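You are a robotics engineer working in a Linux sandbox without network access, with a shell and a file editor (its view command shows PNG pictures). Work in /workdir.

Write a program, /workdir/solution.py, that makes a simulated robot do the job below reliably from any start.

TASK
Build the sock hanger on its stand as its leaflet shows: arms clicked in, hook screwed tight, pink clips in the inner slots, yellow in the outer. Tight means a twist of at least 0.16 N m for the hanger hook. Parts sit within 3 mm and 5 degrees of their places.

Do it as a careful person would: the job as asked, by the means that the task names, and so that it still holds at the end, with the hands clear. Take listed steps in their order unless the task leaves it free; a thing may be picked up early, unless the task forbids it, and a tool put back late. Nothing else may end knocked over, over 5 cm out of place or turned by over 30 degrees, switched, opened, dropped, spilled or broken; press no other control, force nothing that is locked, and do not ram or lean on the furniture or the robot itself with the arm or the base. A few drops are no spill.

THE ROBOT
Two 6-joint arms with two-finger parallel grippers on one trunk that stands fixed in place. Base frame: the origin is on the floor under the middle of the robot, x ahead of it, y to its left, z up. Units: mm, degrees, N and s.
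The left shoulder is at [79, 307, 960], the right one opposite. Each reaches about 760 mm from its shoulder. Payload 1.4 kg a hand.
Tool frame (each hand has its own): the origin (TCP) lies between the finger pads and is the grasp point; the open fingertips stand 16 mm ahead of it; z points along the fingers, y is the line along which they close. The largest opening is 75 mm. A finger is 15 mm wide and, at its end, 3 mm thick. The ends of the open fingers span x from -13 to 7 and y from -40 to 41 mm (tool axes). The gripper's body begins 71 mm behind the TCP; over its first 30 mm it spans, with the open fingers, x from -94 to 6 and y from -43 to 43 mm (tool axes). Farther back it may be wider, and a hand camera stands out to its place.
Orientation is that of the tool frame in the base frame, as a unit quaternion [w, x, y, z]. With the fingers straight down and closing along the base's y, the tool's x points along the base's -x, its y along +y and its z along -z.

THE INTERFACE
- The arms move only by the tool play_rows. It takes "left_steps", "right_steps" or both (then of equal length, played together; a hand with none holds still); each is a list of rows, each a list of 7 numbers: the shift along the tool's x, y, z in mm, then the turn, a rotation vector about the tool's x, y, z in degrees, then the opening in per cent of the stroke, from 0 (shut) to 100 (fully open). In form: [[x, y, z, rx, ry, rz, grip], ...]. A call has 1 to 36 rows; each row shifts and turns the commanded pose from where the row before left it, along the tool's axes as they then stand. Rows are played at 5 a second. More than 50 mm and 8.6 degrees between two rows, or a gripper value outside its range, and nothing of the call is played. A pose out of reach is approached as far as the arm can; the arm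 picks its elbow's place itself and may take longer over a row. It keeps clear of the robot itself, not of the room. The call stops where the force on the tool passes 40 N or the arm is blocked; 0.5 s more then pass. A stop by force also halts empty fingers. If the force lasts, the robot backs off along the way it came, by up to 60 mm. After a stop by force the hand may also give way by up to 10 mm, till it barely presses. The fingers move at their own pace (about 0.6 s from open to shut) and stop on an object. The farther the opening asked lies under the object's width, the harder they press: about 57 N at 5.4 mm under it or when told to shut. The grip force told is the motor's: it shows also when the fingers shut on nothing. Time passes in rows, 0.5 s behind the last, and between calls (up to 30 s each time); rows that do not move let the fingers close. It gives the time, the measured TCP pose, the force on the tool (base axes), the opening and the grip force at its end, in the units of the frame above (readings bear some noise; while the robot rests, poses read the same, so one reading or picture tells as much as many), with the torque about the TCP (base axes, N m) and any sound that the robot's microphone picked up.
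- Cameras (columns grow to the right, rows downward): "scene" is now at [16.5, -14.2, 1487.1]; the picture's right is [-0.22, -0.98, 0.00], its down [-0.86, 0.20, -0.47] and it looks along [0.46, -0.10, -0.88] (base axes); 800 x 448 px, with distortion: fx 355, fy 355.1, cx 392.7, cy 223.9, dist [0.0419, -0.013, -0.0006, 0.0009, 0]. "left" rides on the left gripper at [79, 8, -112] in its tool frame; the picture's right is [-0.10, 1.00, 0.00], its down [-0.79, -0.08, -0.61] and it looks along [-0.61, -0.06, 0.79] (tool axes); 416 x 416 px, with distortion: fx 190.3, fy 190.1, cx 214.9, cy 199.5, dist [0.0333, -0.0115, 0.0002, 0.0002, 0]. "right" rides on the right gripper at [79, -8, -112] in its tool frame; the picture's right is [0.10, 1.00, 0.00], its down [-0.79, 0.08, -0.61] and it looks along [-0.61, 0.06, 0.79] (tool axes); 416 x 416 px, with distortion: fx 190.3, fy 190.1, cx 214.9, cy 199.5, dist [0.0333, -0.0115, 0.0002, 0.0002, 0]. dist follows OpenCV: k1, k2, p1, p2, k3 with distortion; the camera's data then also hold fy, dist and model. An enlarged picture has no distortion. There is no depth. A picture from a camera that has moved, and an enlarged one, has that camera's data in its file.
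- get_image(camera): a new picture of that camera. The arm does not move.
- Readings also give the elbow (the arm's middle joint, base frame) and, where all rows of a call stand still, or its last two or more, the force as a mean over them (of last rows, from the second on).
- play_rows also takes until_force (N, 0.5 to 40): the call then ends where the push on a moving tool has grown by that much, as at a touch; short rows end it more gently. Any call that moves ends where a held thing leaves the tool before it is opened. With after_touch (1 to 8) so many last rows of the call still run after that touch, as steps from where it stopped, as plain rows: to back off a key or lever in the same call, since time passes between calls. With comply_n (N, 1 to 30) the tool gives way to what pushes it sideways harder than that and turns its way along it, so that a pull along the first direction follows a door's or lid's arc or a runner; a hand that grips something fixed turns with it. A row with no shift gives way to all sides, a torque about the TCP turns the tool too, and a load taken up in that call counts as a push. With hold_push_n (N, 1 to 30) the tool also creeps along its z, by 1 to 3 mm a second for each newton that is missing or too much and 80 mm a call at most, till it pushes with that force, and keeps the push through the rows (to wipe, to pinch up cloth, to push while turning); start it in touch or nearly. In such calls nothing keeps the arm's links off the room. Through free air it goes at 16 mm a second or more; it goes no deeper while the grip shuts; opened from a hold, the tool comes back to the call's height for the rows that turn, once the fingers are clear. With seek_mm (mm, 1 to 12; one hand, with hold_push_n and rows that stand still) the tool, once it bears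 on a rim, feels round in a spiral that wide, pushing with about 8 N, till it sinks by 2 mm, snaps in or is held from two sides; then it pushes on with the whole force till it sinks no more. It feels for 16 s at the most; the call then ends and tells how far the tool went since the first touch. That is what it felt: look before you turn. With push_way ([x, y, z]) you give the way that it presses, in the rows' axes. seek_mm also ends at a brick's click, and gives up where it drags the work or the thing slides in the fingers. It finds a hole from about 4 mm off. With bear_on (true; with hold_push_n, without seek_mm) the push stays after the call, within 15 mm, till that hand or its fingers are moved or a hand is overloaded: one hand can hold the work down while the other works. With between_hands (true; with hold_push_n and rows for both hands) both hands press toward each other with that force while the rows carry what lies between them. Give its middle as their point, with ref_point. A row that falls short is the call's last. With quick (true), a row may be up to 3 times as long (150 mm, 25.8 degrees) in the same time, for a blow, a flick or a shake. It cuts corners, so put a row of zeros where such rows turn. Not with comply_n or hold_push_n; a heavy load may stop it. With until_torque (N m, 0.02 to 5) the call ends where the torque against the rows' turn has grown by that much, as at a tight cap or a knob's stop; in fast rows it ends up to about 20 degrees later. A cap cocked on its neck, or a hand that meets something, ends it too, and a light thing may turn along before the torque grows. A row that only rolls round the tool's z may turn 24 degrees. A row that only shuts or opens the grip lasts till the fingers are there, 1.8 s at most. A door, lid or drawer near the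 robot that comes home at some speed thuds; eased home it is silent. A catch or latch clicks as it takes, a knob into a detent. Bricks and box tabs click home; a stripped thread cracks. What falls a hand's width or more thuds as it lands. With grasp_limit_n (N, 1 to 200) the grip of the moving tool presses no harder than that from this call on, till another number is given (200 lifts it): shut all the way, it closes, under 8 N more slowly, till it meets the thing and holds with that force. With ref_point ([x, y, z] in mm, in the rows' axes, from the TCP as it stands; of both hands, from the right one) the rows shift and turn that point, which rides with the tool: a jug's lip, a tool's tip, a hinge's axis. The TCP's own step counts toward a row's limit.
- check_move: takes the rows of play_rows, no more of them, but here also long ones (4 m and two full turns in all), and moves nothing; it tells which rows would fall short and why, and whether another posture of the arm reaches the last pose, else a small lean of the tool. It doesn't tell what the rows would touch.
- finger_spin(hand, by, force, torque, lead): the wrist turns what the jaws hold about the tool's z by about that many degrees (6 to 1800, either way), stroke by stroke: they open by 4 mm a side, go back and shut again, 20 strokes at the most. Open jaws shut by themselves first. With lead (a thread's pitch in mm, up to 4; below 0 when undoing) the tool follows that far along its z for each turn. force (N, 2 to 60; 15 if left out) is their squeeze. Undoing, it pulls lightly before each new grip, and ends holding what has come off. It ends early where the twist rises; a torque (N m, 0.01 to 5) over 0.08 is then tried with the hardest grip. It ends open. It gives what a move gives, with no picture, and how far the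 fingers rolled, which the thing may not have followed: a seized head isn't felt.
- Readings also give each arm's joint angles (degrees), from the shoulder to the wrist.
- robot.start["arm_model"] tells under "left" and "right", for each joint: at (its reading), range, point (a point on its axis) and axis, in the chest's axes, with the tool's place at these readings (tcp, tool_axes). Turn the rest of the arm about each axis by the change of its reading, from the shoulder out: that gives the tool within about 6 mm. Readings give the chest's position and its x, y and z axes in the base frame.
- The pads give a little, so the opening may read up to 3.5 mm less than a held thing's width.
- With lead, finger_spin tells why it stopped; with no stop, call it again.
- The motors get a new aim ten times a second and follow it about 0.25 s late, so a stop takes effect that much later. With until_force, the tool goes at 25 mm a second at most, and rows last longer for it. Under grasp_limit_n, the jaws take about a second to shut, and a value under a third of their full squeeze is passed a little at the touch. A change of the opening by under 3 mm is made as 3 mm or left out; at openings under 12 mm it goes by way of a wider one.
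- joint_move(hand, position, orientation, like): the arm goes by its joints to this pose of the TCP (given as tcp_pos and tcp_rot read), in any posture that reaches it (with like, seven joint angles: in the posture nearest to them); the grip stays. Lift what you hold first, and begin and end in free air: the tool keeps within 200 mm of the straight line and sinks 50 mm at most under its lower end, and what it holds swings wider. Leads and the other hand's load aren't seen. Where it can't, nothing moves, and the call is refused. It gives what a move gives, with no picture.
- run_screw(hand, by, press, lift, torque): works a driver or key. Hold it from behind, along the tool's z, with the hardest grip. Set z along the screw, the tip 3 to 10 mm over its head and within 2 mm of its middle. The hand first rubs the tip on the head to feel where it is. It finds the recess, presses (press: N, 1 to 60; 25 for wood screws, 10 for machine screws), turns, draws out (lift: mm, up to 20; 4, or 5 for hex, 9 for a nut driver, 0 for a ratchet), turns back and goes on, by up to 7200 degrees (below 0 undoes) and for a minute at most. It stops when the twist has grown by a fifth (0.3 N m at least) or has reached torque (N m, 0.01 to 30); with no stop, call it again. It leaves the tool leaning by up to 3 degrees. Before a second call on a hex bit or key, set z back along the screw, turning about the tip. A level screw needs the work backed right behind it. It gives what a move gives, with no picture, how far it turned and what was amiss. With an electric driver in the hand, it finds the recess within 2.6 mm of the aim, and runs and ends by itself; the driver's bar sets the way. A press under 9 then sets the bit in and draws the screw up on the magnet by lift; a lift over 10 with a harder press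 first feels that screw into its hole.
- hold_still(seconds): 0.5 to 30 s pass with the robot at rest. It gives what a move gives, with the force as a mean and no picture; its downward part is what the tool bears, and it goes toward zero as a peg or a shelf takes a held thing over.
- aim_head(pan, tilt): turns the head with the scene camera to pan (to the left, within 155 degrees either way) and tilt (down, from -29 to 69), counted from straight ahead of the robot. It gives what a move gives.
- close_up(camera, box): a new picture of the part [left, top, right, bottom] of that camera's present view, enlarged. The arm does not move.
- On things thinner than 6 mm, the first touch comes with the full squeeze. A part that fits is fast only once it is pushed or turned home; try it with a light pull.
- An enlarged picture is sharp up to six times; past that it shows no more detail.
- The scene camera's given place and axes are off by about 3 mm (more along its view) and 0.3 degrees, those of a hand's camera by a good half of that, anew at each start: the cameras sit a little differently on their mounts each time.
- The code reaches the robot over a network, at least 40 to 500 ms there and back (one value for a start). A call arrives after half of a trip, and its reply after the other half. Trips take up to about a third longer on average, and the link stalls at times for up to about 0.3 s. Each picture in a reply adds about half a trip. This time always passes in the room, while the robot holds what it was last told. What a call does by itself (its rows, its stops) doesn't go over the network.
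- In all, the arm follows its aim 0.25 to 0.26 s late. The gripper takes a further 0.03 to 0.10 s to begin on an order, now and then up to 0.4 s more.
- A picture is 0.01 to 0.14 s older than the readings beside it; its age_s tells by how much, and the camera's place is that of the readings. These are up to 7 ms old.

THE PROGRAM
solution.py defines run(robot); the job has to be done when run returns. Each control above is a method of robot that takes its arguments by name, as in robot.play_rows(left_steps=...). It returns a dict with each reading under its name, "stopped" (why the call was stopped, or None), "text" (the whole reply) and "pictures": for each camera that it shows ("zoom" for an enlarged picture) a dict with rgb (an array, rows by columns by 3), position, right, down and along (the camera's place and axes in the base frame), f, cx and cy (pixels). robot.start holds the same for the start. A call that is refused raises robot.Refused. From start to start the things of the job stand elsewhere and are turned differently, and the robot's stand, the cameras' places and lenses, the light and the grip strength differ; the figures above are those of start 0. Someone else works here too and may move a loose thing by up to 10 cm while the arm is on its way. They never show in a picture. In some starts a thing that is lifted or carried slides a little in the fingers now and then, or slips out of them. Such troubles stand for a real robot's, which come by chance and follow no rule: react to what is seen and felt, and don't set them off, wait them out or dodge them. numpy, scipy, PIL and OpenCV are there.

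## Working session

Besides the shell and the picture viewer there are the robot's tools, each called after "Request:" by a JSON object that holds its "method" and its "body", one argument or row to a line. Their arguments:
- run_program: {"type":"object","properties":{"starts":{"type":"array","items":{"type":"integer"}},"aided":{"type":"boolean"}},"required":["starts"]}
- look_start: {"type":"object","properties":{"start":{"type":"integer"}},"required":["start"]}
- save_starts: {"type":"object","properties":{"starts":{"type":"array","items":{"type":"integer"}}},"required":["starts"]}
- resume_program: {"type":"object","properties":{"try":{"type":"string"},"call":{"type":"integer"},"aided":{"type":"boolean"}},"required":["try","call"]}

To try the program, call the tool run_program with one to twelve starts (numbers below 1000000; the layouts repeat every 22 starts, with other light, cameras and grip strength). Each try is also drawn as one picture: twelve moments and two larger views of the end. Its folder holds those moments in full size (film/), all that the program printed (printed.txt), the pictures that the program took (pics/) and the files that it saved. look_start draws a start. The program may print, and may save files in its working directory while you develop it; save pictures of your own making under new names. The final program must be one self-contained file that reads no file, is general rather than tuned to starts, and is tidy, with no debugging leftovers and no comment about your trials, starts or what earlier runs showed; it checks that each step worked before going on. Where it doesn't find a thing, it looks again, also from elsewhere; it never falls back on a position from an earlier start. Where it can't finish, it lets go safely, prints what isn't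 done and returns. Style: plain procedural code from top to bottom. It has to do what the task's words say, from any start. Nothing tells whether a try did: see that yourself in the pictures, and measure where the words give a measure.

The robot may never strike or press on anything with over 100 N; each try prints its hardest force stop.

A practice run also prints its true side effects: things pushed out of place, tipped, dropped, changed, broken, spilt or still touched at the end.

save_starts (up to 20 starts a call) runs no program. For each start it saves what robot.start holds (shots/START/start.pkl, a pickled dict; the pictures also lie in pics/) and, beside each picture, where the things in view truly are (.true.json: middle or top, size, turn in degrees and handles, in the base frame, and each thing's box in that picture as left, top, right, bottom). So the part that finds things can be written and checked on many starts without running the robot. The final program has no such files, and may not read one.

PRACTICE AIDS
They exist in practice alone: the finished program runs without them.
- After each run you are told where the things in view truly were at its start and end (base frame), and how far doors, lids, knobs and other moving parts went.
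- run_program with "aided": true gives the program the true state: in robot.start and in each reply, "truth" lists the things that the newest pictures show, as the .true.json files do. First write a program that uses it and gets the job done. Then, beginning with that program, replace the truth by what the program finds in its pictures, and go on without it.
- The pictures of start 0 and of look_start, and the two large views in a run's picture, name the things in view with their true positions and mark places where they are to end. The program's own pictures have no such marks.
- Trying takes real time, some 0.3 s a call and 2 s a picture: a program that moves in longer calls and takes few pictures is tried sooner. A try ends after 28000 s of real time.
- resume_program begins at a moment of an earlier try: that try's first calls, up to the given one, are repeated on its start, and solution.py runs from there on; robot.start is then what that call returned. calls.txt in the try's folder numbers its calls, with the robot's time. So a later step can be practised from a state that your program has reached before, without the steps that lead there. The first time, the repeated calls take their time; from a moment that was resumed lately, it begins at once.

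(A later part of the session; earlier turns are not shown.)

```bash
cd /workdir && cat src/30_fit.py src/40_move.py src/50_start.py
```

```text
# ---------------------------------------------------------------- fitting shapes to pictures
# "view" is a shape's frame in the camera's frame; "cover" lists solids, in the camera's frame, that may hide it.

def hidden(points, eye, solids, margin):
    hit = np.zeros(len(points), bool)
    ways = eye - points
    for planes in solids:
        depth, rate = points @ planes[:, :3].T + planes[:, 3] - margin, ways @ planes[:, :3].T
        cross = -depth / np.where(rate == 0, 1e-9, rate)
        hit |= np.where(rate < 0, cross, 0).max(1).clip(0) < np.where(rate >= 0, cross, 1).min(1).clip(None, 1)
    return hit


def in_sight(picture, shape, view, cover=(), border=4):
    """The edge points that should show: their rows, spots and normals in the picture."""
    edges = shape[0]
    eye = inv(view)[:3, 3]
    ways = eye - edges[:, :3]
    ways /= np.linalg.norm(ways, axis=1)[:, None]
    a, b = (ways * edges[:, 6:9]).sum(1), (ways * edges[:, 9:12]).sum(1)
    points = apply(view, edges[:, :3])
    rows = np.flatnonzero(((a * b < 0) | ((edges[:, 12] == 0) & (np.minimum(a, b) > 0.15))) & (points[:, 2] > 20))
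    spots = pixels(picture, points[rows])
    rows = rows[((spots > border) & (spots < np.array(picture["rgb"].shape[1::-1]) - border)).all(1)]
    rows = rows[~hidden(edges[rows, :3], eye, shape[1], -0.15)]
    rows = rows[~hidden(points[rows], np.zeros(3), cover, 1.0)]
    spots = pixels(picture, points[rows])
    along = pixels(picture, apply(view, edges[rows, :3] + 0.3 * edges[rows, 3:6])) - spots
    length = np.linalg.norm(along, axis=1)
    plain = length * points[rows, 2] > 0.06 * picture["f"]
    return rows[plain], spots[plain], (along[plain] / length[plain, None])[:, ::-1] * (-1, 1)


def toned(picture):
    """The picture smoothed, with its dark parts lifted."""
    if "toned" not in picture:
        picture["toned"] = 14 * np.sqrt(cv2.GaussianBlur(picture["rgb"].astype(np.float32), (0, 0), 0.8) + 20)
    return picture["toned"]


def nearest_edges(picture, spots, normals, span):
    """How far along its normal each spot is from an edge of the picture, and that edge's weight."""
    steps = np.arange(-span - 1, span + 1.01, 0.5)
    profile = 0
    for side in (-1.5, 0, 1.5):
        grid = ((spots + side * normals[:, ::-1] * (1, -1))[:, None] + steps[None, :, None] * normals[:, None]).astype(np.float32)
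        profile = profile + cv2.remap(toned(picture), grid[..., 0], grid[..., 1], cv2.INTER_LINEAR, borderMode=cv2.BORDER_REPLICATE) / 3
    slope, steps = np.linalg.norm(profile[:, 2:] - profile[:, :-2], axis=2), steps[1:-1]
    peaks = (slope[:, 1:-1] >= slope[:, :-2]) & (slope[:, 1:-1] > slope[:, 2:])
    merit = peaks * np.minimum(slope[:, 1:-1], 18) * np.exp(-(steps[1:-1] / span) ** 2)
    i, j = np.arange(len(spots)), merit.argmax(1) + 1
    a, b, c = slope[i, j - 1], slope[i, j], slope[i, j + 1]
    offsets = steps[j] + np.clip(0.25 * (a - c) / np.minimum(a - 2 * b + c, -1e-6), -0.5, 0.5)
    return offsets, np.clip((b - 2) / 8, 0, 1) * (merit.max(1) > 0)


def refine(picture, shape, view, cover=(), give=(10, 10, 10, 6, 6, 6), spans=(8, 6, 4, 3, 2, 2)):
    """Pulls a shape onto the picture's edges; give is how far (mm, degrees) it may be from view.

    Returns the new view, the share of its edges found, their count and the fit's information matrix."""
    step, stiffness = np.zeros(6), np.diag(1 / np.array(give, float) ** 2)
    for span in spans:
        now = nudged(view, step)
        rows, spots, normals = in_sight(picture, shape, now, cover)
        if len(rows) < 12:
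            return dict(view=view, share=0.0, count=0, info=np.zeros((6, 6)))
        offsets, weights = nearest_edges(picture, spots, normals, span)
        points = shape[0][rows, :3]
        slopes = np.array([((pixels(picture, apply(nudged(view, step + d), points)) - spots) * normals).sum(1) / 0.01
                           for d in np.eye(6) * 0.01]).T
        change, scale = np.zeros(6), max(0.5, span / 4)
        for k in range(8):
            trust = 0.3 * weights / (1 + ((slopes @ change - offsets) / (scale * (3 if k < 2 else 1))) ** 2)
            info = slopes.T @ (slopes * trust[:, None])
            change = np.linalg.solve(info + stiffness, slopes.T @ (trust * offsets) - stiffness @ step)
        step = step + change
    share = float(np.mean((abs(slopes @ change - offsets) < 1.2) & (weights > 0.15)))
    return dict(view=nudged(view, step), share=share, count=len(rows), info=info)


def edge_maps(picture, shrink):
    """For eight directions, how plainly the shrunk picture has an edge across each."""
    key = ("maps", shrink)
    if key not in picture:
        small = cv2.resize(toned(picture), None, fx=1 / shrink, fy=1 / shrink, interpolation=cv2.INTER_AREA)
        dx, dy = cv2.Sobel(small, cv2.CV_32F, 1, 0) / 4, cv2.Sobel(small, cv2.CV_32F, 0, 1) / 4
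        slope = np.array([np.linalg.norm(dx * np.cos(a) + dy * np.sin(a), axis=2) for a in np.arange(8) * np.pi / 8], np.float32)
        plain = np.clip((slope - 2 * np.roll(slope, 4, 0) - 2) / 25, 0, 1)
        picture[key] = np.array([cv2.GaussianBlur(m, (0, 0), 1.0) for m in plain - 0.5 * plain.mean(0)])
    return picture[key]


def slide(picture, shape, view, cover, reach, shrink):
    """The best of all sideways shifts of a view, up to reach pixels: its merit and the shifted view."""
    rows, spots, normals = in_sight(picture, shape, view, cover, -reach / 2)
    if len(rows) < 12:
        return -1.0, view
    pick = np.linspace(0, len(rows) - 1, min(len(rows), 240)).astype(int)
    n = int(reach / shrink) + 1
    maps = np.pad(edge_maps(picture, shrink), ((0, 0), (2 * n + 2,) * 2, (2 * n + 2,) * 2))
    cells = np.round((spots[pick] + 0.5) / shrink - 0.5).astype(int) + n + 2
    ways = np.round(np.arctan2(normals[pick, 1], normals[pick, 0]) * 8 / np.pi).astype(int) % 8
    merit = sum(maps[k, y:y + 2 * n + 1, x:x + 2 * n + 1] for k, (x, y) in zip(ways, cells)) / len(pick)
    shift = (np.array(np.unravel_index(merit.argmax(), merit.shape)[::-1]) - n) * shrink
    middle = apply(view, shape[0][rows, :3]).mean(0)
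    way = rays(picture, pixels(picture, middle) + shift)[0]
    return float(merit.max() * np.sqrt(len(rows))), pose(unit(way) * size(middle) - middle) @ view


def search(picture, shape, views, reach, cover=(), give=(10, 10, 10, 6, 6, 6), grain=1.2):
    """The best fit among several guessed views, each of which may be off sideways by reach (mm)."""
    scale = picture["f"] / apply(views[0], shape[0][:, :3].mean(0))[2]
    shrink = int(np.clip(round(grain * scale), 1, 8))
    tries = sorted((slide(picture, shape, v, cover, reach * scale, shrink) for v in views), key=lambda t: -t[0])
    spans = [s for s in (12, 8, 6, 4) if s <= 2 * shrink + 2] + [3, 3, 2, 2]
    fits = [refine(picture, shape, view, cover, give, spans) for _, view in tries[:2 + len(tries) // 8]]
    return max(fits, key=lambda fit: (fit["share"] - 0.3) * fit["count"])


# ---------------------------------------------------------------- where the hands truly are
# Each arm's errors: six joint offsets, the shoulder's shift (3) and lean (2), the camera's turn (3).

USUAL_ERRORS = np.array([0, 0, 0, 0, 0, 0, 2.1, 0, -2.2, 0, -1.0, 0, 0, 0])
ERROR_SPREAD = np.array([1, 0.6, 0.7, 2.5, 1.5, 2.5, 8, 5, 3, 0.15, 0.3, 0.15, 0.15, 0.15])
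DEAD_BAND = np.array([0.05, 0.22, 0.1, 0.2, 0.23, 0.25])

now = {}


class Trouble(Exception):
    """A step that did not work out."""


def footing(hand, errors):
    return pose(shoulder(hand) + errors[6:9], (*errors[9:11], 0)) @ pose(-shoulder(hand))


def true_pose(hand, reading, errors=None):
    errors = now["errors"][hand] if errors is None else errors
    q = joints_for(hand, reading)
    return footing(hand, errors) @ links(hand, q + errors[:6] + sag(hand, q))[-1] @ inv(links(hand, q)[-1]) @ reading


def reading_for(hand, tool):
    """What the motors will read when the tool is truly at this pose."""
    errors = now["errors"][hand]
    tool = inv(footing(hand, errors)) @ tool
    q = joints_for(hand, tool)
    return links(hand, q - errors[:6] - sag(hand, q))[-1] @ inv(links(hand, q)[-1]) @ tool


def reserve(hand, tool):
    """Degrees left to a joint's limit or mm to the trunk, for one pose or many; below zero it is out of reach."""
    errors = now["errors"][hand]
    q = joints_for(hand, inv(footing(hand, errors)) @ tool) - errors[:6]
    ahead = (tool[..., 0, :] @ np.array([(-44, 0, -166, 1), (-44, 0, -100, 1), (79, 0, -112, 1)]).T - (240, 246, 188)).min(-1)
    return np.minimum(np.minimum(q - JOINT_LOW, JOINT_HIGH - q).min(-1), ahead)


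def where(hand):
    return true_pose(hand, read_pose(now["reply"], hand))


def mount(hand, errors=None):
    """The hand's camera in its tool's frame."""
    return now["mount"][hand] @ pose(turn=(now["errors"][hand] if errors is None else errors)[11:14])


def learn_from(hand, fit):
    """Adds a sight of the hub to what is known of an arm's errors."""
    noise = np.linalg.inv(fit["info"] + 1e-6 * np.eye(6)) + np.diag([0.6, 0.6, 0.4, 0.07, 0.07, 0.12]) ** 2
    sights = now["sights"][hand]
    sights.append((read_pose(now["reply"], hand), fit["view"], now["hub"], np.linalg.cholesky(np.linalg.inv(noise)).T))

    def misses(errors):
        return np.concatenate([weigh @ between(view, inv(true_pose(hand, reading, errors) @ mount(hand, errors)) @ hub)
                               for reading, view, hub, weigh in sights])

    errors = now["errors"][hand]
    slopes = np.array([(misses(errors + d) - misses(errors)) / 0.01 for d in np.eye(14) * 0.01]).T
    for _ in range(4):
        miss = misses(errors)
        trust = np.repeat(1 / (1 + (miss.reshape(-1, 6) ** 2).sum(1) / 25), 6) if len(sights) > 3 else np.ones(len(miss))
        errors = errors - np.linalg.solve(slopes.T @ (slopes * trust[:, None]) + np.diag(ERROR_SPREAD ** -2.0),
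                                          slopes.T @ (trust * miss) + (errors - USUAL_ERRORS) / ERROR_SPREAD ** 2)
    now["errors"][hand] = errors


# ---------------------------------------------------------------- moving

def opening(hand):
    return now["reply"][hand + "_opening"]


def force(hand):
    return np.array(now["reply"][hand + "_wrist_force"], float)


def play(hand, steps, **options):
    """Plays steps (tool axes) and tells whether all of them were played."""
    rows = [[*map(float, step), float(np.clip(now["width"][hand] / 0.75, 0, 100))] for step in steps]
    for i in range(0, len(rows), 36):
        now["reply"] = now["robot"].play_rows(**{hand + "_steps": rows[i:i + 36]}, **options)
        if now["reply"]["stopped"] or "out of reach" in now["reply"]["text"]:
            return False
    return True


def steps_along(start, poses, pace, turn):
    steps = []
    for end in poses:
        whole = between(start, end)
        count = max(1, int(np.ceil(max(size(whole[:3]) / pace, size(whole[3:]) / turn))))
        frames = [nudged(start, whole * i / count) for i in range(count + 1)]
        steps += [between(a, b) for a, b in zip(frames, frames[1:])]
        start = end
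    return steps


def move(hand, *poses, pace=40, turn=8, rest=1, **options):
    """Takes the tool through true poses and tells whether it got there. The command leads each joint by its friction."""
    aims = [read_pose(now["reply"], hand)] + [reading_for(hand, p) for p in poses]
    q = joints_for(hand, np.array(aims))
    lead = np.clip(3 * (q[-1] - q[-2]), -DEAD_BAND, DEAD_BAND)
    start, aims[-1] = links(hand, q[0] + now["slack"][hand])[-1], links(hand, q[-1] + lead)[-1]
    done = play(hand, steps_along(start, aims[1:], pace, turn) + [np.zeros(6)] * rest, **options)
    lag = q[-1] - joints_for(hand, read_pose(now["reply"], hand))
    now["slack"][hand] = (lead + 0.5 * lag * (abs(lag).max() < 2.5)) * done
    return done or not now["reply"]["stopped"] and abs(between(where(hand), poses[-1])).max() < 4


def wind(hand, angle, **options):
    """Swings the tool clockwise about the hub's axis, in steps that do not strain against what it holds."""
    start, axis, count = where(hand), now["hub"][:3, 3], int(abs(angle) / 6) + 1
    aims = [reading_for(hand, swung(start, axis, angle * i / count)) for i in range(count + 1)]
    now["slack"][hand] = np.zeros(6)
    return play(hand, steps_along(aims[0], aims[1:], 40, 8) + [np.zeros(6)], **options)


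def settle(hand, target, within=0.6, tries=5):
    """In free air: works off what the soft joints leave between the tool and its target."""
    for _ in range(tries):
        miss = between(where(hand), target)
        if size(miss[:3]) < within and size(miss[3:]) < within:
            break
        move(hand, target, pace=20)


def set_width(hand, width, rest=4, **options):
    now["width"][hand] = width
    play(hand, [np.zeros(6)] * rest, **options)


# ---------------------------------------------------------------- looking

def close_up(camera, points, margin=6):
    """An enlarged picture that holds points given in the camera's frame."""
    lens = now["lens"][camera]
    frame = np.array(lens["rgb"].shape[1::-1], float)
    spots = pixels(lens, points[points[:, 2] > 20]).clip(0, frame)
    box = frame * np.clip(np.max((np.ptp(spots, axis=0) + 2 * margin) / frame), 1 / 6, 1)
    corner = np.clip((spots.min(0) + spots.max(0) - box) / 2, 0, frame - box)
    return now["robot"].close_up(camera=camera, box=[int(round(v)) for v in (*corner, *(corner + box))])["pictures"]["zoom"]


def eye_of(camera):
    return now["scene"] if camera == "scene" else where(camera) @ mount(camera)


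def own_fingers(hand):
    return [solid(corners) @ mount(hand) for corners in hand_parts(opening(hand))[:3]]


def sight(camera, shape, guesses, reach, give, cover=(), focus=None):
    """Fits a shape near its guessed frames, off by up to reach (mm); cover lists solids in the base frame."""
    eye = eye_of(camera)
    views = [inv(eye) @ guess for guess in guesses]
    points = np.vstack([apply(view, shape[0][::5, :3] if focus is None else focus) for view in views])
    if np.median(points[:, 2]) < 40:
        return dict(frame=guesses[0], view=views[0], share=0.0, count=0, info=np.zeros((6, 6)))
    picture = close_up(camera, points, 3 + reach * now["lens"][camera]["f"] / np.median(points[:, 2]))
    cover = [part @ eye for part in cover] + (own_fingers(camera) if camera in HANDS else [])
    fit = search(picture, shape, views, reach, cover, give)
    return dict(fit, frame=eye @ fit["view"], picture=picture, cover=cover)


# ---------------------------------------------------------------- getting ready

def rest_pose(hand):
    return tool_pose((250, 480 * SIDE[hand], 1010), 10 * SIDE[hand], 10)


def overhead(picture, height, cell):
    """The scene picture redrawn as a plan of the level at this height; rows run along x."""
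    x, y = np.meshgrid(np.arange(150, 850, cell), np.arange(-520, 520, cell), indexing="ij")
    spots = pixels(picture, apply(inv(now["scene"]), np.c_[x.ravel(), y.ravel(), np.full(x.size, height)]))
    spots = spots.reshape(*x.shape, 2).astype(np.float32)
    return cv2.remap(picture["rgb"], spots[..., 0], spots[..., 1], cv2.INTER_LINEAR), np.dstack([x, y])


def find_hub(picture):
    plan, places = overhead(picture, HUB_TOP, 2.0)
    x, y = np.meshgrid(np.arange(-22, 23) * 2.0, np.arange(-22, 23) * 2.0, indexing="ij")
    scores = []
    for yaw in range(0, 60, 10):
        angle, radius = np.radians(wrap(np.degrees(np.arctan2(y, x)) - yaw, 60)), np.hypot(x, y)
        face = (radius < 38) & ~((abs(radius * np.cos(angle) - 24) < 9.3) & (abs(radius * np.sin(angle)) < 6.4))
        scores.append(cv2.matchTemplate(plan.min(2).astype(np.float32), cv2.GaussianBlur(face.astype(np.float32), (0, 0), 1),
                                        cv2.TM_CCOEFF_NORMED))
    scores, shape = np.array(scores), joined(HUB, STAND)
    for _ in range(4):
        k, i, j = np.unravel_index(scores.argmax(), scores.shape)
        scores[:, max(0, i - 15):i + 15, max(0, j - 15):j + 15] = -1
        view = inv(now["scene"]) @ spin(10 * k, (*places[i + 22, j + 22], HUB_TOP))
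        fit = search(close_up("scene", apply(view, shape[0][:, :3])), shape, [view, view @ spin(5), view @ spin(-5)], 10,
                     give=(10, 10, 0.01, 0.01, 0.01, 6))
        hub = now["scene"] @ fit["view"]
        if fit["share"] > 0.55:
            way = hub[:3, 3] - now["scene"][:3, 3]
            return spin(bearing(hub[:3, 0]), hub[:3, 3] + way * (HUB_TOP - hub[2, 3]) / way[2])
    raise Trouble("the hub was not found")


def find_mount(hand):
    """Finds where the hand's camera sits from its picture of the open fingertips against the wall."""
    given = now["mount"][hand]
    for heading, tilt in ((0, 55), (-25, 62), (-10, 30)):
        move(hand, tool_pose((330, 480 * SIDE[hand], 1030), heading * SIDE[hand], tilt), rest=2)
        shape = fingertip_shape(opening(hand))
        picture = close_up(hand, apply(inv(given), shape[0][:, :3]), 12)
        fit = search(picture, shape, [pose((0, 0, d)) @ inv(given) for d in (-6, -3, 0, 3, 6)], 6,
                     give=(4, 4, 4, 0.05, 0.05, 0.05), grain=0.6)
        if fit["share"] > 0.8:
            now["mount"][hand] = pose(inv(fit["view"])[:3, 3], given[:3, :3])
            return


def sight_hub(hand, reach, shape, cover=()):
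    """Fits the hub in the hand's camera, where it may be off by reach (mm)."""
    view = inv(eye_of(hand)) @ now["hub"]
    picture = close_up(hand, apply(view, shape[0][:, :3]), 4 + reach * now["lens"][hand]["f"] / view[2, 3])
    give = np.array([1, 1, 1, 0.4, 0.4, 0.4]) * min(reach, 10)
    return search(picture, shape, [view], reach, own_fingers(hand) + list(cover), give)


def learn_arm(hand):
    """Views the hub from several postures to learn how the arm truly stands."""
    hub, shape = now["hub"][:3, 3], joined(HUB, STAND)
    outward = bearing(hub - shoulder(hand))
    for around, back, height, swing, tilt in ((0, 130, 130, 0, 20), (0, 70, 90, 25, 30), (25, 150, 90, 45, 0), (50, 100, 110, -10, 10),
                                              (-20, 90, 90, -20, 45), (-25, 160, 80, -45, -5), (-50, 110, 110, 5, 20)):
        way = outward + around
        target = tool_pose(hub + rot((0, 0, way)) @ (-back, 0, height), way + swing, tilt)
        while reserve(hand, target) < 8:
            target = pose(rot((0, 0, outward)) @ (-10, 0, 0)) @ target
        move(hand, target, rest=2)
        for reach in ((45, 4) if len(now["sights"][hand]) < 1 else (15,) if len(now["sights"][hand]) < 3 else (8,)):
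            fit = sight_hub(hand, reach, shape)
            if fit["share"] > 0.65:
                learn_from(hand, fit)
    if len(now["sights"][hand]) < 4:
        raise Trouble("the %s hand's camera does not make out the hub" % hand)
    move(hand, rest_pose(hand))


def get_ready(robot):
    start = robot.start
    now.update(robot=robot, reply=start, lens=start["pictures"], width={h: 75 for h in HANDS}, sights={h: [] for h in HANDS},
               errors={h: USUAL_ERRORS for h in HANDS}, slack={h: np.zeros(6) for h in HANDS},
               twist=0.0, tight=0, moves=0, nudges=0, built={}, things=[], shunned=[], holding=None,
               mount={h: inv(read_pose(start, h)) @ camera_pose(start["pictures"][h]) for h in HANDS})
    for hand in HANDS:
        find_mount(hand)
        move(hand, rest_pose(hand))
    now["reply"] = robot.aim_head(pan=0, tilt=55)
    picture = robot.get_image(camera="scene")["pictures"]["scene"]
    now["scene"], now["overview"] = camera_pose(picture), picture
    now["hub"] = find_hub(picture)
    u, v = pixels(picture, inv(now["scene"])[:3] @ now["hub"][:, 3])[0].astype(int)
    now["white"] = np.percentile(picture["rgb"][v - 10:v + 11, u - 10:u + 11], 85, axis=(0, 1)).astype(np.float32)
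    for hand in HANDS:
        learn_arm(hand)
```

```bash
cd /workdir && cat src/55_world.py src/60_survey.py
```

```text
# ---------------------------------------------------------------- what stands where
# A thing or a stop is a dict: kind, frame and site ("table", "hole", "pocket", "stud" or "slot").
# On the hanger it also has a name, and local: its frame in the hub's frame.

SLOT_RADIUS, PLAY = dict(pink=76, yellow=125), 5.7
CELL, CORNER, MARGINS = 2.0, np.array([-100.0, -760.0]), (2, 6, 12, 20)


def among(thing, things):
    return any(thing is other for other in things)


def hanger():
    return now["hub"] @ spin(now["twist"])


def on_hanger(kind, k, yaw=0):
    """The k-th place for a kind of part, with the part turned there by yaw."""
    site, place = dict(arm=("pocket", (0, 0, 0)), hook=("stud", (0, 0, 17.3))).get(kind) or ("slot", (SLOT_RADIUS[kind], 0, 9))
    local = spin(60 * k) @ spin(yaw, place)
    return dict(kind=kind, site=site, name=(kind, k), local=local, frame=hanger() @ local)


def slot_way(stop):
    """The direction in which a slot is open."""
    return (hanger() @ spin(60 * stop["name"][1]))[:3, :3] @ (0, -1, 0)


def perches(frame, stop):
    """A clip's frame, and as it may hang with its head on the ramps at the slot's mouth."""
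    return [pose(frame[:3, 3], rot(np.cross(slot_way(stop), UP) * tilt) @ frame[:3, :3]) for tilt in (0, 8, 16, -8)]


def frame_of(thing):
    return hanger() @ thing["local"] if "local" in thing else thing["frame"]


def points_of(thing):
    return apply(frame_of(thing), KIT[thing["kind"]]["bulk"])


def hanger_points():
    hung = list(now["built"].values()) + [thing for thing in now["things"] if "local" in thing]
    return np.vstack([apply(hanger(), HUB_POINTS)] + [points_of(thing) for thing in hung])


def reliefs(*without, more=()):
    """Maps of how high things stand, with every thing widened by each of the margins."""
    things = [dict(kind="block", frame=now["block"]), *now["things"], *now["built"].values(), *more]
    points = np.vstack([now["clutter"], apply(hanger(), HUB_POINTS)]
                       + [points_of(thing) for thing in things if not among(thing, without)])
    points = points[np.argsort(points[:, 2])]
    relief = np.full((560, 760), TABLE, np.float32)
    relief[cells(points)] = points[:, 2].clip(TABLE)
    relief[:105, 200:560] = 1400
    return np.array([cv2.dilate(relief, disc(int(margin / CELL))) for margin in MARGINS])


def cells(points):
    index = ((points[..., :2] - CORNER) / CELL).astype(int)
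    return index[..., 0].clip(0, 559), index[..., 1].clip(0, 759)


@functools.lru_cache(None)
def hand_points(width):
    """Points on the hand's skin, those of the fingertips first, and how many these are."""
    parts = hand_parts(width)
    tips = np.vstack([skin(corners[:8], 4.5) for corners in parts[:2]])
    others = np.vstack([skin(corners, gap) for corners, gap in zip(parts, (11, 11, 14, 28, 11, 14))])
    return np.vstack([tips, others[others[:, 2] < -11]]).astype(np.float32), len(tips)


def room(hand, tools, width, maps, load=()):
    """For each pose: 0 if the hand or its load touches something, up to 3 if all is well clear."""
    points, tips = hand_points(round(width))
    points = np.vstack([points, np.reshape(load, (-1, 3))]).astype(np.float32)
    points = points @ tools[:, :3, :3].transpose(0, 2, 1).astype(np.float32) + tools[:, None, :3, 3].astype(np.float32)
    q = np.radians(joints_for(hand, tools))
    swing, pitch = -SIDE[hand] * q[:, 0], q[:, 1:4].sum(1) - np.pi
    ahead = np.c_[np.cos(swing) * np.cos(pitch), np.sin(swing) * np.cos(pitch), -np.sin(pitch)]
    wrist = (tools @ inv(FLANGE))[:, :3, 3]
    points = np.concatenate([points, np.stack([wrist + ahead * d - 35 * UP for d in (40, 70, 100)], 1)], 1)
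    where_, height = cells(points), points[..., 2]
    gaps = [height - relief[where_] for relief in maps]
    above_table = height[:, tips:].min(1) - TABLE
    return np.sum([(gaps[k][:, :tips].min(1) > -2.5) & (gaps[k + 1][:, tips:].min(1) > MARGINS[k + 1] - 3)
                   & (above_table > 5) for k in range(3)], axis=0)


def effort(hand, tools, width, maps, lift=20, side=None):
    """How awkward each pose is, with the way there from above and from the side; infinite where it cannot be had.

    Poses count as awkward where the hand's camera has no clear view, and near one that has failed."""
    ways = [tools] if side is None else [tools, pose(side) @ tools]
    spare = np.min([reserve(hand, way) for way in ways + [raised(ways[-1], lift)]], axis=0)
    rows, cost = np.flatnonzero(spare > 3), np.full(len(tools), np.inf)
    if len(rows):
        space = np.min([room(hand, way[rows], width, maps) for way in ways], axis=0)
        line = np.moveaxis(tools[rows, :3] @ np.linspace((79, 0, -112, 1), (16, 0, -13, 1), 14).T, 1, 2)
        blind = (line[..., 2] < maps[1][cells(line)] + 8).any(1)
        cost[rows] = (np.maximum(0, 25 - spare[rows]) / 11) ** 2 + np.array([np.inf, 4, 1, 0])[space] + 2 * blind
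    for tool in (tool for other, tool in now["shunned"] if other == hand):
        cost += 6 * (np.linalg.norm(tools[:, :3, 3] - tool[:3, 3], axis=1) < 15) * ((tools[:, :3, :3] * tool[:3, :3]).sum((1, 2)) > 2.9)
    return cost


def easiest(tools, width, maps, extra=0):
    """The hand and the index of the least awkward of some poses."""
    cost = np.array([effort(hand, tools, width, maps) + extra for hand in HANDS])
    if cost.min() == np.inf:
        raise Trouble("no hand has room there")
    return HANDS[cost.min(1).argmin()], cost.min(0).argmin()


def from_hub(points):
    return np.linalg.norm(points[..., :2] - now["hub"][:2, 3], axis=-1)


def on_ground(points):
    """Which points are over the part of the table that belongs to the kit."""
    x, y, _ = apply(inv(now["table"]), points).T
    return (x > -300) & (x < 200) & (y > -290) & (y < 380)


def built_shape():
    """The hub with the roots of its arms, in the hub's frame."""
    root = ARM[0][ARM[0][:, 0] < 62], ARM[1]
    return joined(HUB, *[placed(root, spin(60 * k)) for kind, k in now["built"] if kind == "arm"])


def around(camera, frame, *without):
    """The solids of what may hide a frame from a camera: hub, block and the parts near the line of sight."""
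    start = frame[:3, 3]
    line = start + unit(eye_of(camera)[:3, 3] - start) * np.arange(0, 160, 25)[:, None]
    near = [thing for thing in now["things"] + list(now["built"].values()) if not among(thing, without)
            and np.linalg.norm(points_of(thing)[::9, None] - line, axis=2).min() < 45]
    shapes = [placed(KIT[thing["kind"]]["shape"], frame_of(thing)) for thing in near]
    return joined(placed(BLOCK, now["block"]), placed(HUB, hanger()), *shapes)[1]


# ---------------------------------------------------------------- finding the things on the table

def panorama():
    """One sharp picture of the table, put together from nine enlarged ones."""
    lens = now["lens"]["scene"]
    whole = dict(f=4 * lens["f"], cx=1120.0, cy=460.0, rgb=np.zeros((1240, 2240, 3), np.uint8))
    for u, v in itertools.product((-192, 0, 192), (-64, 40, 144)):
        u, v = int(u + lens["cx"]), int(v + lens["cy"])
        tile = now["robot"].close_up(camera="scene", box=[u - 100, v - 56, u + 100, v + 56])["pictures"]["zoom"]
        spots = np.indices((20, 10)).T.reshape(-1, 2) * 40 + 20
        same = pixels(now["overview"], rays(tile, spots)).astype(int)
        gain = np.median((now["overview"]["rgb"][same[:, 1], same[:, 0]] + 1.0) / (tile["rgb"][spots[:, 1], spots[:, 0]] + 1.0), 0)
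        k = whole["f"] / tile["f"]
        fit_in = np.array([[k, 0, whole["cx"] - k * tile["cx"]], [0, k, whole["cy"] - k * tile["cy"]]])
        cv2.warpAffine((tile["rgb"] * gain).clip(0, 255).astype(np.uint8), fit_in, (2240, 1240), whole["rgb"],
                       borderMode=cv2.BORDER_TRANSPARENT)
    return whole


def ramp(value, low, high):
    return np.clip((value - low) / (high - low), 0, 1)


def tints(rgb):
    """For each colour of the kit, how plainly each pixel has it."""
    hue, rich, bright = cv2.split(cv2.cvtColor(rgb.astype(np.float32) / now["white"], cv2.COLOR_RGB2HSV))
    plain = ramp(rich * bright, 0.07, 0.14) * ramp(rich, 0.25, 0.4)
    return dict(arm=plain * ramp(abs(hue - 186), 30, 18), pink=plain * ramp(abs(hue - 332), 28, 18),
                yellow=plain * ramp(abs(hue - 50), 13, 9), wood=plain * ramp(abs(hue - 25), 20, 14),
                hook=ramp(bright, 0.45, 0.65) * ramp(rich, 0.3, 0.2))


def shrunk(picture, times):
    return dict(f=picture["f"] / times, cx=(picture["cx"] + 0.5) / times - 0.5, cy=(picture["cy"] + 0.5) / times - 0.5,
                rgb=cv2.resize(picture["rgb"], None, fx=1 / times, fy=1 / times, interpolation=cv2.INTER_AREA))


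def cropped(picture, points, margin):
    spots = pixels(picture, apply(inv(now["scene"]), points))
    (u0, v0), (u1, v1) = np.maximum(spots.min(0) - margin, 0).astype(int), (spots.max(0) + margin).astype(int)
    return dict(f=picture["f"], cx=picture["cx"] - u0, cy=picture["cy"] - v0, rgb=picture["rgb"][v0:v1, u0:u1])


def stamp(picture, points, grow=0):
    """Marks where points of the base frame show in a scene picture."""
    mark = np.zeros(picture["rgb"].shape[:2], np.float32)
    u, v = np.round(pixels(picture, apply(inv(now["scene"]), points))).astype(int).T
    mark[v.clip(0, mark.shape[0] - 1), u.clip(0, mark.shape[1] - 1)] = 1
    return cv2.dilate(mark, np.ones((2 * grow + 1,) * 2))


def best_matches(small, tint, spot, bulk, rests, reach, step):
    """Lays a thing's outline, at each rest and turn, over the colour near a spot; the best come first."""
    matches, to_camera = [], inv(now["scene"])
    n = reach + int(np.ptp(bulk, axis=0).max() / 2) + 8
    u0, v0 = np.array(spot, int)
    patch = np.pad(tint, n)[v0:v0 + 2 * n + 1, u0:u0 + 2 * n + 1]
    for k, rest in enumerate(rests):
        points = apply(rest, bulk)
        level = TABLE + points[:, 2].mean()
        here = on_level(small, now["scene"], [spot], level)[0]
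        for yaw in range(0, 360, step):
            ground = spin(yaw, (*here[:2], TABLE))
            spots = np.round(pixels(small, apply(to_camera @ ground, points))).astype(int)
            corner = spots.min(0) - 4
            inside = np.zeros(np.ptp(spots, axis=0)[::-1] + 9, np.float32)
            inside[spots[:, 1] - corner[1], spots[:, 0] - corner[0]] = 1
            around = cv2.dilate(inside, np.ones((7, 7))) - inside
            merit = cv2.matchTemplate(patch, inside / inside.sum() - around / around.sum(), cv2.TM_CCORR)
            middle = np.array([u0, v0]) - n - corner
            v, u = np.indices(merit.shape)
            merit[np.hypot(u + middle[0], v + middle[1]) > reach] = -1
            v, u = np.unravel_index(merit.argmax(), merit.shape)
            there = on_level(small, now["scene"], [spot + middle + (u, v)], level)[0]
            matches.append((merit.max(), k, pose(there - here) @ ground))
    return sorted(matches, key=lambda match: -match[0])


def disc(radius):
    return cv2.getStructuringElement(cv2.MORPH_ELLIPSE, (2 * radius + 1,) * 2)


def standing_out(tint, blur):
    return cv2.GaussianBlur(tint, (0, 0), blur) - 1.3 * cv2.GaussianBlur(tint, (0, 0), 3 * blur)


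def best_fit(picture, kind, matches, step):
    """Tries the good matches, one for each rest and rough turn, on the sharp picture's edges."""
    tried, best = [], (0, 0.0, None)
    for merit, k, ground in matches:
        yaw = bearing(ground[:3, 0])
        if merit > max(0.3, matches[0][0] - 0.15) and all(k != j or abs(wrap(yaw - other)) > 2.5 * step for j, other in tried):
            tried.append((k, yaw))
            shape = placed(KIT[kind]["shape"], KIT[kind]["rests"][k])
            fit = search(cropped(picture, apply(ground, shape[0][:, :3]), 30), shape,
                         [inv(now["scene"]) @ ground @ spin(step * d) for d in (0, -0.4, 0.4)], 4, give=(5, 5, 0.01, 0.7, 0.7, 5))
            best = max(best, (fit["share"] + 0.3 * merit, fit["share"], now["scene"] @ fit["view"] @ KIT[kind]["rests"][k]),
                       key=lambda entry: entry[0])
            if len(tried) > 9 or best[1] < 0.35 and len(tried) > 3:
                break
    return best[1:]


def find_lying(picture, small, tint, area, kind, wanted):
    """The frames of up to so many things of a kind that lie in an area, wherever its colour stands out."""
    bulk, rests = KIT[kind]["bulk"], KIT[kind]["rests"]
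    blur, reach, step = dict(arm=(4, 32, 8), hook=(5, 14, 15), block=(16, 70, 4)).get(kind, (3, 22, 10))
    seeds, found, misses = standing_out(tint, blur) * area, [], 0
    while len(found) < wanted and misses < 15 and seeds.max() > 0.12:
        seed = np.array(np.unravel_index(seeds.argmax(), seeds.shape)[::-1])
        _, k, ground = best_matches(small, tint, seed, bulk, rests[:2], reach, step)[0]
        spot = pixels(small, apply(inv(now["scene"]) @ ground @ rests[k], KIT[kind]["middle"]))[0]
        spot = np.round(spot).clip(0, np.array(tint.shape[::-1]) - 1)
        share, frame = best_fit(picture, kind, best_matches(small, tint, spot, bulk, rests, 9, step), step)
        if share > 0.6:
            found.append(frame)
            tint = tint * (1 - stamp(small, apply(frame, bulk), 2))
            seeds = np.minimum(seeds, standing_out(tint, blur))
        else:
            misses += 1
            cv2.circle(seeds, tuple(map(int, seed)), reach // 2 + 6, 0, -1)
    return found


def find_standing(small, tint, block, unseen):
    """Which clips stand in which holes of the block: the choice that best explains the colours."""
    bulk = KIT["pink"]["bulk"]
    frames = sorted((block @ hole for hole in HOLES), key=lambda f: -size(f[:3, 3] - now["scene"][:3, 3]))
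    marks = np.array([stamp(small, apply(f, bulk[bulk[:, 2] > -50])) > 0 for f in frames])
    area = marks.any(0) & (unseen == 0)
    seen, marks = np.c_[tint["pink"][area], tint["yellow"][area]], marks[:, area]
    looks, kinds = {None: (0, 0), "pink": (1, 0), "yellow": (0, 1)}, [None] * len(frames)

    def misfit(choice):
        drawn = np.zeros_like(seen)
        for mark, kind in zip(marks, choice):
            drawn[mark & bool(kind)] = looks[kind]
        return ((drawn - seen) ** 2).sum()

    for i in list(range(len(frames)))[::-1] * 3:
        kinds[i] = min(looks, key=lambda kind: misfit(kinds[:i] + [kind] + kinds[i + 1:]))
    return [dict(kind=kind, frame=frame, site="hole") for kind, frame in zip(kinds, frames) if kind]


def find_leaflet(small, large, places):
    """Where the leaflet shows, and its frame: it is the large white patch nearest to the hub."""
    away = np.linalg.norm(places - now["hub"][:3, 3], axis=2)
    labels = cv2.connectedComponents(large * (away < 450))[1]
    if not labels.any():
        raise Trouble("the leaflet was not found")
    patch = labels == labels.flat[np.where(labels > 0, away, np.inf).argmin()]
    hull = cv2.convexHull(cv2.findNonZero(patch.astype(np.uint8)))[:, 0]
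    corners = places[hull[:, 1], hull[:, 0]]
    runs = np.roll(corners, -1, 0) - corners
    i = np.argmax([np.cross(run, UP) @ unit(corner + run / 2 - now["hub"][:3, 3]) for corner, run in zip(corners, runs)])
    foot = spin(bearing(-runs[i]), corners[i] + runs[i] / 2)
    views = [inv(now["scene"]) @ foot @ spin(turn) @ pose((x, 0, 0)) for x in range(-105, 106, 15) for turn in (-4, -2, 0, 2, 4)]
    fit = search(small, LEAFLET, views, 8, give=(10, 10, 0.01, 0.01, 0.01, 3))
    print("   leaflet", round(fit["share"], 2), fit["count"], between(foot, now["scene"] @ fit["view"]))
    return cv2.fillConvexPoly(large * 0, hull, 1), now["scene"] @ fit["view"]


def other_leaflets(places):
    """The frames of leaflets that stand beside the kit's, from the places of their white."""
    x, y, _ = apply(inv(now["table"]), places).T
    sides = [(side, (x > 50) & (x < 260) & (side * y > 300)) for side in (1, -1)]
    return [now["table"] @ spin(-90, (x[near].min(), side * (abs(y[near]).min() + 205), TABLE - HUB_TOP))
            for side, near in sides if near.sum() > 200]


def check_hanger(picture):
    """Notes the hanger's twist, and forgets the parts that are no longer seen on it."""
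    def fit(shape, frames, cover, give):
        return search(cropped(picture, apply(frames[0], shape[0][:, :3]), 60), shape, [inv(now["scene"]) @ f for f in frames], 2,
                      [part @ now["scene"] for part in cover], give)

    whole = joined(HUB, *[placed(ARM, thing["local"]) for thing in now["built"].values() if thing["kind"] == "arm"])
    hub = fit(whole, [now["hub"] @ spin(turn) for turn in np.arange(-9, 8, 1.5)], (), (1, 1, 0.1, 0.5, 0.5, 2))
    if hub["share"] < 0.45:
        raise Trouble("the hanger is not seen on its stand")
    now["twist"] = between(now["hub"], now["scene"] @ hub["view"])[5]
    for thing in [thing for thing in now["things"] if "local" in thing] + list(now["built"].values()):
        frames = [frame_of(thing) @ spin(turn) for turn in (range(0, 360, 15) if thing["kind"] == "hook" else (0,))]
        seen = fit(KIT[thing["kind"]]["shape"], frames, around("scene", frames[0], thing), (1.5, 1.5, 1, 1, 1, 3))
        print("   check", thing["name"], round(seen["share"], 2), seen["count"], between(frames[0], now["scene"] @ seen["view"]))
        if seen["share"] < 0.4:
            now["built"].pop(thing["name"], None)
            now["things"] = [other for other in now["things"] if other is not thing]
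        elif thing["kind"] == "hook":
            thing["local"] = thing["local"] @ spin(bearing((inv(frames[0]) @ now["scene"] @ seen["view"])[:3, 0]))


def survey():
    """Looks over the table anew: what is in its place, where the other parts are and what else is in the way."""
    for hand in HANDS:
        park(hand)
    picture = panorama()
    if now["built"]:
        check_hanger(picture)
    small = shrunk(picture, 3)
    tint = tints(small["rgb"])
    height, width = tint["arm"].shape
    places = on_level(small, now["scene"], np.indices((width, height)).T.reshape(-1, 2), TABLE).reshape(height, width, 3)
    hanger = stamp(small, hanger_points(), 2)
    large = cv2.morphologyEx((tint["hook"] * (1 - hanger) > 0.5).astype(np.uint8), cv2.MORPH_CLOSE, disc(5))
    large = cv2.morphologyEx(large, cv2.MORPH_OPEN, disc(14))
    leaflet, now["leaflet"] = find_leaflet(small, large, places)
    now["table"] = max((now["hub"] @ spin(30 + 60 * k) for k in range(6)), key=lambda frame: frame[:3, 0] @ now["leaflet"][:3, 1])
    walls = [apply(easel, LEAFLET_POINTS) for easel in [now["leaflet"]] + other_leaflets(places[large > leaflet])]
    area = (np.linalg.norm(places - now["hub"][:3, 3], axis=2) < 560) * (places[..., 0] > 130)
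    blocks = find_lying(picture, small, (tint["wood"] + tint["pink"] + tint["yellow"]) * (1 - hanger), area, "block", 1)
    if not blocks:
        raise Trouble("the block of clips was not found")
    now["block"], things = blocks[0], find_standing(small, tint, blocks[0], hanger)
    things += [thing for thing in now["things"] if "local" in thing]
    known = np.maximum(hanger, stamp(small, np.vstack([hanger_points()] + [points_of(thing) for thing in things]), 2))
    for kind, count in COUNTS.items():
        missing = count - sum(thing["kind"] == kind for thing in things + list(now["built"].values()))
        frames = find_lying(picture, small, tint[kind] * (1 - known), area * (1 - leaflet), kind, missing)
        things += [dict(kind=kind, frame=frame, site="table") for frame in frames]
    known = np.maximum(known, stamp(small, apply(now["block"], KIT["block"]["bulk"]), 3))
    v, u = np.nonzero(cv2.morphologyEx(tint["wood"] * (1 - known) * (1 - leaflet) * area, cv2.MORPH_OPEN, disc(1)) > 0.5)
    wood = on_level(small, now["scene"], np.c_[u, v], TABLE + 15)
    now["things"], now["clutter"] = things, np.vstack([*walls, wood, wood[~on_ground(wood)] + 20 * UP])
```

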